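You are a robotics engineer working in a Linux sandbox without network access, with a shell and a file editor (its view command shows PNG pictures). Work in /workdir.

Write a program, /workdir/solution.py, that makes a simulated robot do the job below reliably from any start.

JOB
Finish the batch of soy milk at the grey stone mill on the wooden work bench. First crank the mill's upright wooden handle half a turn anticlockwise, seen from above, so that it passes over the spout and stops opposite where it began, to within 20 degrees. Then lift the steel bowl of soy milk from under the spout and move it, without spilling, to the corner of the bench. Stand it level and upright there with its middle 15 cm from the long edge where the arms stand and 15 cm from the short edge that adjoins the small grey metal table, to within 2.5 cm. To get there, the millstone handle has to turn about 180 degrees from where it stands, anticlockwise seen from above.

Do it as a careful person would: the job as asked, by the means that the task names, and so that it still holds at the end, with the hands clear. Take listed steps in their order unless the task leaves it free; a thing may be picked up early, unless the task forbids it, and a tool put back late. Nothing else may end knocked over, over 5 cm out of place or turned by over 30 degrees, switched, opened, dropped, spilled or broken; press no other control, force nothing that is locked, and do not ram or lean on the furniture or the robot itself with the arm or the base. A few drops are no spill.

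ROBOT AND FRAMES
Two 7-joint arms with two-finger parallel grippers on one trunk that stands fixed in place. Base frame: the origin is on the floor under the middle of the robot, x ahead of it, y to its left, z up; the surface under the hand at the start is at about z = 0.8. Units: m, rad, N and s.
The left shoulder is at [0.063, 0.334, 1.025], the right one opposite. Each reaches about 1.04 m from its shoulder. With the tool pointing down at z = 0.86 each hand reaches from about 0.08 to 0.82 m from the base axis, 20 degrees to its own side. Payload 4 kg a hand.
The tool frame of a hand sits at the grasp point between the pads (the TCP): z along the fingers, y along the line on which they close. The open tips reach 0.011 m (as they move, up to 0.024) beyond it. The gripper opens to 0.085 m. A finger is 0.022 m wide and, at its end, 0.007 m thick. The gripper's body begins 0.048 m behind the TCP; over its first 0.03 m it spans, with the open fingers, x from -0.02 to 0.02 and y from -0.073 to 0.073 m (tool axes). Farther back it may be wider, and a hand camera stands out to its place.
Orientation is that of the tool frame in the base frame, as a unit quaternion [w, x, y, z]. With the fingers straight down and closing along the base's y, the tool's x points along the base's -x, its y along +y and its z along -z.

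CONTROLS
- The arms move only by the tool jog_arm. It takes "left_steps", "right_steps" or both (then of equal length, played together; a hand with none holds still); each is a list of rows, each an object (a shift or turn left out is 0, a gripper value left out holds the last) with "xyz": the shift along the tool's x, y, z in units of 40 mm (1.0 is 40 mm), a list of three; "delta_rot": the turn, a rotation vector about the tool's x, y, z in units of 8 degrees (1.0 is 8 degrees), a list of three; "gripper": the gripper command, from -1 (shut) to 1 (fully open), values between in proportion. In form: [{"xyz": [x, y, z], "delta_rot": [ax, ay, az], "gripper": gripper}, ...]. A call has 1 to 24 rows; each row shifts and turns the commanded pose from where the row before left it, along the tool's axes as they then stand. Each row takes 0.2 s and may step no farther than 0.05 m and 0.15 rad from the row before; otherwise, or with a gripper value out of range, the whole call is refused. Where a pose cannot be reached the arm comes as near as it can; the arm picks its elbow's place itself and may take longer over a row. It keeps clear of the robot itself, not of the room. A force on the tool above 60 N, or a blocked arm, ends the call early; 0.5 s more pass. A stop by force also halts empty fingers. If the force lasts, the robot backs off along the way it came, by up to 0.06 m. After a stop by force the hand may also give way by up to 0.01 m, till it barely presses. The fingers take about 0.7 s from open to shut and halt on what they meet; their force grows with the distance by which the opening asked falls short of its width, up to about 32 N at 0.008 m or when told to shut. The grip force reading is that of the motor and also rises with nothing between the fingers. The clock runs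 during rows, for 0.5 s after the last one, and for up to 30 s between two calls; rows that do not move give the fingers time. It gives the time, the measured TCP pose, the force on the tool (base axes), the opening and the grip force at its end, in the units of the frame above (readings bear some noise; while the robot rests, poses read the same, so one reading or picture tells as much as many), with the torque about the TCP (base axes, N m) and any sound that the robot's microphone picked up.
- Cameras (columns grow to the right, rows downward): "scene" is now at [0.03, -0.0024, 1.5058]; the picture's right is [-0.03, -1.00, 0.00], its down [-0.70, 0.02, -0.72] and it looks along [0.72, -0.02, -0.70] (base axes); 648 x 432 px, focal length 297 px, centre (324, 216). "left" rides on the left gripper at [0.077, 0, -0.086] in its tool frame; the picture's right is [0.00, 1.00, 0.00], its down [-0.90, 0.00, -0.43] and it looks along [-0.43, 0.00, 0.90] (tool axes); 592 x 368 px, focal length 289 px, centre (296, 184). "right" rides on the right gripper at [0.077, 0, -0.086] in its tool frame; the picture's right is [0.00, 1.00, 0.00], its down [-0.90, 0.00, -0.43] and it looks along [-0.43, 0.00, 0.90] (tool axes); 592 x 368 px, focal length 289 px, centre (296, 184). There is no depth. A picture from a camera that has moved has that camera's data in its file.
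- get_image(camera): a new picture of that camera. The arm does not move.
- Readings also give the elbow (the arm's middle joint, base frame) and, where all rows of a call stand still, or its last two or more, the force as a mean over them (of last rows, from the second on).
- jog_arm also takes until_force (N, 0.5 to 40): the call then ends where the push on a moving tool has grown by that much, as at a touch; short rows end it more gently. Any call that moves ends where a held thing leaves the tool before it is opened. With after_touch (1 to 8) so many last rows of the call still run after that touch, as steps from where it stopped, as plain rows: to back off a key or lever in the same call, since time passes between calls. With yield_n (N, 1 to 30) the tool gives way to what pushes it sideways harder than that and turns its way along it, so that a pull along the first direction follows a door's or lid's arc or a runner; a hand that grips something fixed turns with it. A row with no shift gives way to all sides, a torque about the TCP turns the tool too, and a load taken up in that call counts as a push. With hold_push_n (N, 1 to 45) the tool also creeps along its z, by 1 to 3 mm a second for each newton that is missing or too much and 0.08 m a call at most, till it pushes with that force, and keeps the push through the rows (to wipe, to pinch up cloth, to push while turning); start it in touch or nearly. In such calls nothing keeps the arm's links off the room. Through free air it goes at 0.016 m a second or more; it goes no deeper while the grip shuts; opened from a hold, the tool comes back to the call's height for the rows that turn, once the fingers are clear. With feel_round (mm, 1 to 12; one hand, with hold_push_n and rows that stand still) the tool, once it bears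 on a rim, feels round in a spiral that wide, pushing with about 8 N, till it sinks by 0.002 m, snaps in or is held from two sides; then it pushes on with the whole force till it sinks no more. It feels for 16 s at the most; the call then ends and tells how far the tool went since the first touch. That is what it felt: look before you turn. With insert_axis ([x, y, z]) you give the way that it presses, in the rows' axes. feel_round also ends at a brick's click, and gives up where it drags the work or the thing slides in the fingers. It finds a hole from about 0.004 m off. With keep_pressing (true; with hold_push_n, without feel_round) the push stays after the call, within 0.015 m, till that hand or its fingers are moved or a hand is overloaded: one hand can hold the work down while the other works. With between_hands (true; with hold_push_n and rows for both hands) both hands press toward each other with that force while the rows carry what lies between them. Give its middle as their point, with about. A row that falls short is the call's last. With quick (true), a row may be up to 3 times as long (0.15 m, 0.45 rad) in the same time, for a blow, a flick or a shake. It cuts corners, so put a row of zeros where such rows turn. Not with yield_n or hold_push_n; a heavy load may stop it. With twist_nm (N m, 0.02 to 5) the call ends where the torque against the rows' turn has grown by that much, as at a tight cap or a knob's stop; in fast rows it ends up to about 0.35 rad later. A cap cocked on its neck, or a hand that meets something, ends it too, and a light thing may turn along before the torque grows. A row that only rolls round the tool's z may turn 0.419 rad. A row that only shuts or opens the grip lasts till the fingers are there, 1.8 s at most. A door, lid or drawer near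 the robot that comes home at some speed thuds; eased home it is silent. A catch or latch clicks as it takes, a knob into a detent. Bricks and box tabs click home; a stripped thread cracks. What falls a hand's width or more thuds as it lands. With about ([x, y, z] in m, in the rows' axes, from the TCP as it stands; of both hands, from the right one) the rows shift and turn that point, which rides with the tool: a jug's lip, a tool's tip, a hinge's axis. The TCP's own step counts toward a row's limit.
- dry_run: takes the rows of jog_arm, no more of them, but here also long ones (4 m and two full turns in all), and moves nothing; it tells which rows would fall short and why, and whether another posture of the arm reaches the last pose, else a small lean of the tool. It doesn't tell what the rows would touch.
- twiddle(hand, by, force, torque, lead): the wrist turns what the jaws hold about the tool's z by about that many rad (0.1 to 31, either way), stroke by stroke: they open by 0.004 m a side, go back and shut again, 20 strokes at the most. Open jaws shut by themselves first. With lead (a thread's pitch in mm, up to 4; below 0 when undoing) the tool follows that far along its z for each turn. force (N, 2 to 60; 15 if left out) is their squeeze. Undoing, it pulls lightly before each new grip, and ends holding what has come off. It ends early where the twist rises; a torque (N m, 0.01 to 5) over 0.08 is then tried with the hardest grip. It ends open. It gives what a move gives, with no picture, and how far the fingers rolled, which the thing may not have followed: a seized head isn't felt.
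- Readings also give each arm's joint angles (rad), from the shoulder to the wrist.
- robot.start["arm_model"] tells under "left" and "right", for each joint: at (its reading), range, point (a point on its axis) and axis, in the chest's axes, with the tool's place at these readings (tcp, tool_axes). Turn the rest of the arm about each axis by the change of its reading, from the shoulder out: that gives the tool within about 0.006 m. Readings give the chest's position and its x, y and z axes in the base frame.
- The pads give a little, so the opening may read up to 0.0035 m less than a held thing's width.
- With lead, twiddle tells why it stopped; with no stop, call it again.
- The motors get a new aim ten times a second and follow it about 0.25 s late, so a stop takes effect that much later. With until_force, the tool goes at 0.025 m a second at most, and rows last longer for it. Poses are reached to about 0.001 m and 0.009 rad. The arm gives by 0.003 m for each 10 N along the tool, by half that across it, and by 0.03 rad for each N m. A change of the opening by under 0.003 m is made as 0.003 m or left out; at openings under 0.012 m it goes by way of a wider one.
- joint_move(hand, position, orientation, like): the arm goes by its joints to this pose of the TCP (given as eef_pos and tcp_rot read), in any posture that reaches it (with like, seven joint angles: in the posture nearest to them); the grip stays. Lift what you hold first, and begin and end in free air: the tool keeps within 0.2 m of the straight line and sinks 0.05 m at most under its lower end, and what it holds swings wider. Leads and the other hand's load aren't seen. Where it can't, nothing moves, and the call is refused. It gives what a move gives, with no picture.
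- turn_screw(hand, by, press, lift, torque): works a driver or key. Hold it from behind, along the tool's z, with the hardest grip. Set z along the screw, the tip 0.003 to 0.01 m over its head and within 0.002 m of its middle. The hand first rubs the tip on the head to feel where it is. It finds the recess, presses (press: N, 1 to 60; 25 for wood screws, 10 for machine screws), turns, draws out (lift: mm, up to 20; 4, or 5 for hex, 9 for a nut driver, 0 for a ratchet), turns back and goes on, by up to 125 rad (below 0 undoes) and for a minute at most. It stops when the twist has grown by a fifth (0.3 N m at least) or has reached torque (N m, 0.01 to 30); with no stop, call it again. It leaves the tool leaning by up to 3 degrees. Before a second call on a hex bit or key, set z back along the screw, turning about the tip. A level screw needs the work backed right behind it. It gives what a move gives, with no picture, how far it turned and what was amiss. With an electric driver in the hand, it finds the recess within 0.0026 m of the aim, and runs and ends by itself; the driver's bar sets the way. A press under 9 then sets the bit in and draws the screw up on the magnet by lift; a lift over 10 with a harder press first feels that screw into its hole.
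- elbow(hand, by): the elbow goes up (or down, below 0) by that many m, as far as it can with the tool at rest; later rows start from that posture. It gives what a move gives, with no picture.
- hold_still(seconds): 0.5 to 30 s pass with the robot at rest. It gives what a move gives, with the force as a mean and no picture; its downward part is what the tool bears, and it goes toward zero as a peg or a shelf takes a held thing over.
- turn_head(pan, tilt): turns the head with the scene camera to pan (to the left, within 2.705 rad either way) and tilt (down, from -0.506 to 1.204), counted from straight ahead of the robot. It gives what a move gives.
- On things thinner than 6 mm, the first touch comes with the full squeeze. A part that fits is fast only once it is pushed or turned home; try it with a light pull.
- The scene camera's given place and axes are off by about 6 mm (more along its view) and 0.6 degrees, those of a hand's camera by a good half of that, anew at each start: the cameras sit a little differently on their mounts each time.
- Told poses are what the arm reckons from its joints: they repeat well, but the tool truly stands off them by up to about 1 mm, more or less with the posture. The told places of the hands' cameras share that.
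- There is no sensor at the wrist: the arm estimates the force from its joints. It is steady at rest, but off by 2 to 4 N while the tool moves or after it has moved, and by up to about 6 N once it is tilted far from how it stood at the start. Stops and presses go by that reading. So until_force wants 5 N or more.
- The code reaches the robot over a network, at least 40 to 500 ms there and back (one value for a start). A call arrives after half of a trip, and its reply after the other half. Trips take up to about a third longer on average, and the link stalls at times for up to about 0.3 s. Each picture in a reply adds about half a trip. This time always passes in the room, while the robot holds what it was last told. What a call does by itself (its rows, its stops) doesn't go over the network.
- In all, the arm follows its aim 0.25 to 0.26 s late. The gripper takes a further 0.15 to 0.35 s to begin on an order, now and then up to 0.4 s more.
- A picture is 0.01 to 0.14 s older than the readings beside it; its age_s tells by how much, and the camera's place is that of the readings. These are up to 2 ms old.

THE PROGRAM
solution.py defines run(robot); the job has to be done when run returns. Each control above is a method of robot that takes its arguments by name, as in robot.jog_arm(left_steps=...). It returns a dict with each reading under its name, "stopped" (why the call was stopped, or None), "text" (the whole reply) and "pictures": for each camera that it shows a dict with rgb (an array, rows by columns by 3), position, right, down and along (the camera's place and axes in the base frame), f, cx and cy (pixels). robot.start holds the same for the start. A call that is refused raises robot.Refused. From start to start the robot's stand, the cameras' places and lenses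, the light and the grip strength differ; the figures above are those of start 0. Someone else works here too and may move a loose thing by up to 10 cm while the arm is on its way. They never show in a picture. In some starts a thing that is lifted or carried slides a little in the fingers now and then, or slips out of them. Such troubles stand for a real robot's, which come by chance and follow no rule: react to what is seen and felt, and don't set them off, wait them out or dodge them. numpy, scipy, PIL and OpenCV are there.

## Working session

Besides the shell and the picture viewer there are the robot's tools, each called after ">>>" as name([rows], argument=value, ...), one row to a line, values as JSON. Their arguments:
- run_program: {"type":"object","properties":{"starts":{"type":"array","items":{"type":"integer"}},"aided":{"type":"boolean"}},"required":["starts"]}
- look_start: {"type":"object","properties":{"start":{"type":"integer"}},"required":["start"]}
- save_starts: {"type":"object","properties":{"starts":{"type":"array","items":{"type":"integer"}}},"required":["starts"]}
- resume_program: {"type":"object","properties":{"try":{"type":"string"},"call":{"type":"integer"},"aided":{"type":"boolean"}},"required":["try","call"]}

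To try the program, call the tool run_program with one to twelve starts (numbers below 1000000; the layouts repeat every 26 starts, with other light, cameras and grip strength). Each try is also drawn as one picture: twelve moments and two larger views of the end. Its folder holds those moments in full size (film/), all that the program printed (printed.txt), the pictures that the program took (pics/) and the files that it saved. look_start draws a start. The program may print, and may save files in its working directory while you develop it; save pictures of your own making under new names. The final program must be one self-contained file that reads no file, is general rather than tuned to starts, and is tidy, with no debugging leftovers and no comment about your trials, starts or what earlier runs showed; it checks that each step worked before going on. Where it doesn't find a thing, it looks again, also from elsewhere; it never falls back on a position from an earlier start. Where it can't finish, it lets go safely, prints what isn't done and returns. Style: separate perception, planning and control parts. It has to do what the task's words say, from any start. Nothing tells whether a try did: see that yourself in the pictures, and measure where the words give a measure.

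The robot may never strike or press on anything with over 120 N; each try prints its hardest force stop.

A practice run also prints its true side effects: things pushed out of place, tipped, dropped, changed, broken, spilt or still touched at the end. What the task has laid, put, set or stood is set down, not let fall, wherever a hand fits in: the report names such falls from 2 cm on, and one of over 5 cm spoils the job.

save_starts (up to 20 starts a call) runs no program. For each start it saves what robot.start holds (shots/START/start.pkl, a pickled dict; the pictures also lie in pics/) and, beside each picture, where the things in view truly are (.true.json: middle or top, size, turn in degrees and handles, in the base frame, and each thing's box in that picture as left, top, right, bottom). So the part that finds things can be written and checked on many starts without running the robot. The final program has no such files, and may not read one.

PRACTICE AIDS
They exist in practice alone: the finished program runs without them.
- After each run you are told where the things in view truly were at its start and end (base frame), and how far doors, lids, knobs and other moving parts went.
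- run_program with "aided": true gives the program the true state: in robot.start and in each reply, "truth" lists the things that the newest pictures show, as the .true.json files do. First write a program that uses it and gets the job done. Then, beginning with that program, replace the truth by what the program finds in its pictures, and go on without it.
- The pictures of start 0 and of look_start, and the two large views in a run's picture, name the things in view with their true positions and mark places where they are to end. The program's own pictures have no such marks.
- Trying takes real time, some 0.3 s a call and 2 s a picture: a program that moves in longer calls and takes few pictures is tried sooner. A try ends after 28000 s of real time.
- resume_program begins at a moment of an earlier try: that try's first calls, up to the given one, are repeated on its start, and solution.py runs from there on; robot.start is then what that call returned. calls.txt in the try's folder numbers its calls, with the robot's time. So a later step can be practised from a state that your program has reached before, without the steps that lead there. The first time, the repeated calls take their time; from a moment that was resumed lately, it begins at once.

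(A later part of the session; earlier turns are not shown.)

View /tmp/ends.png

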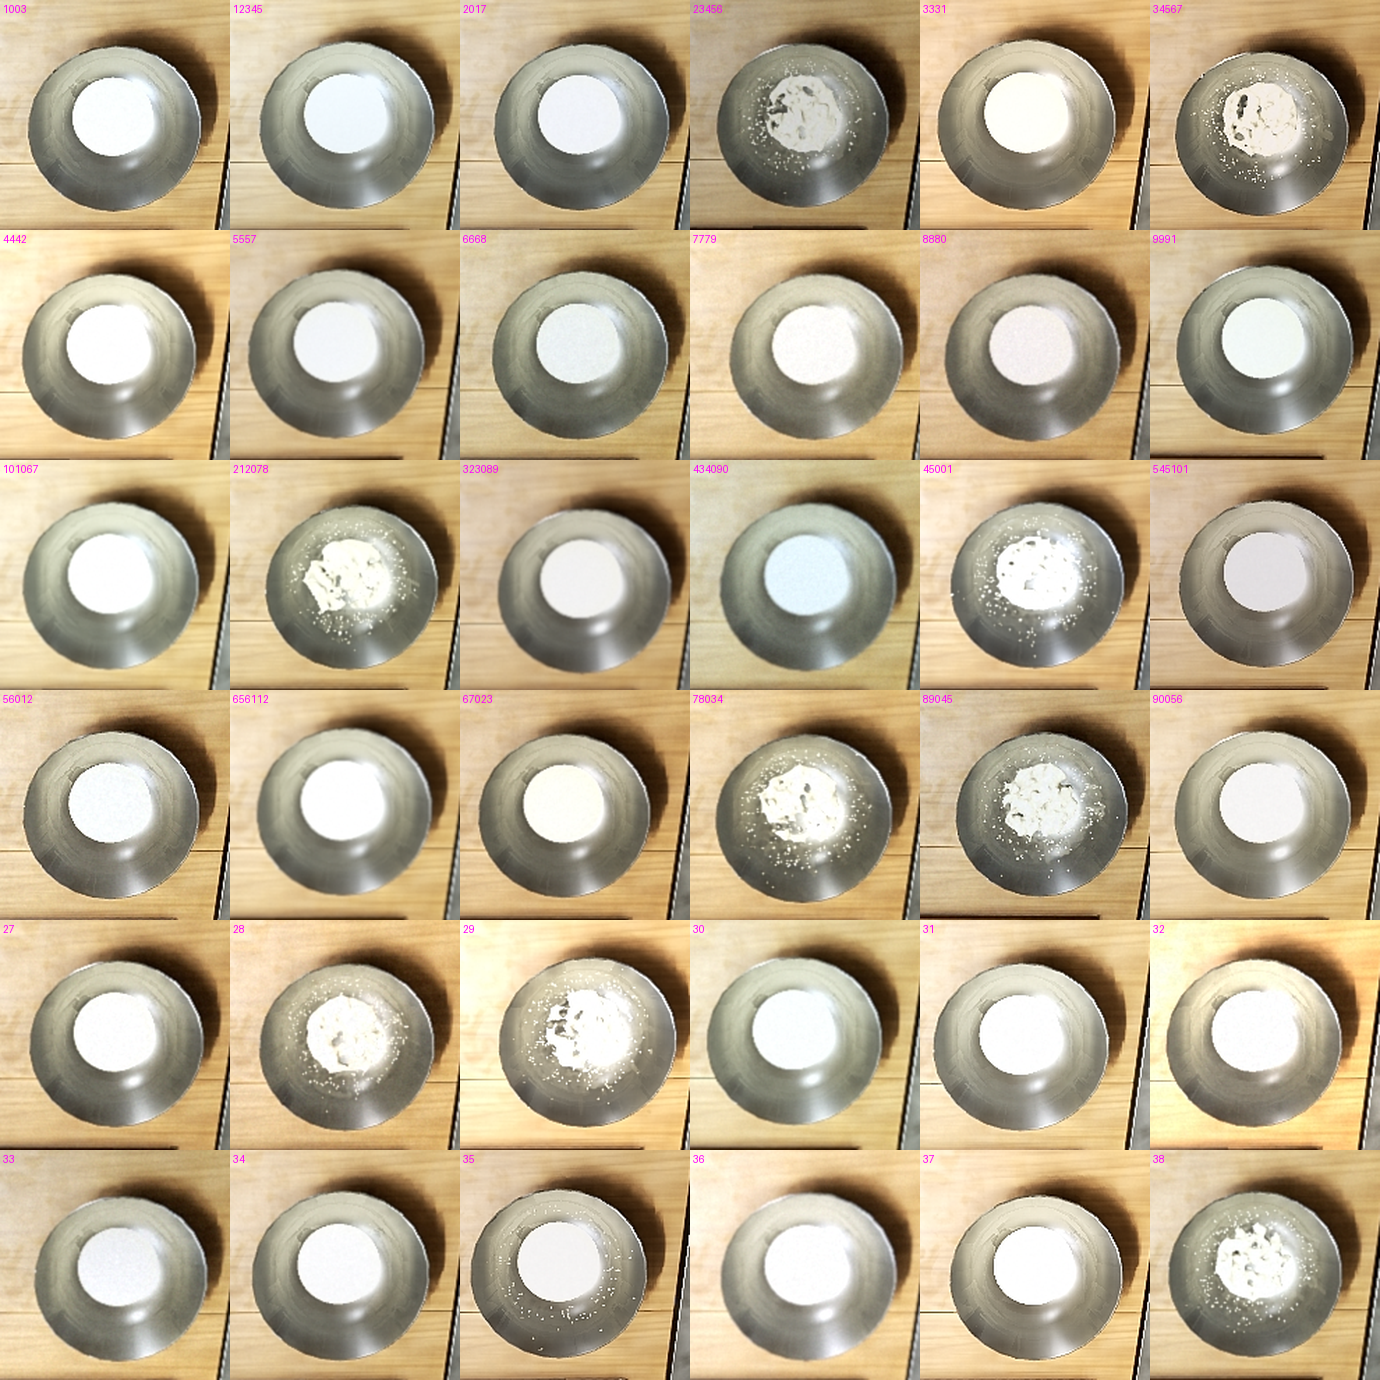

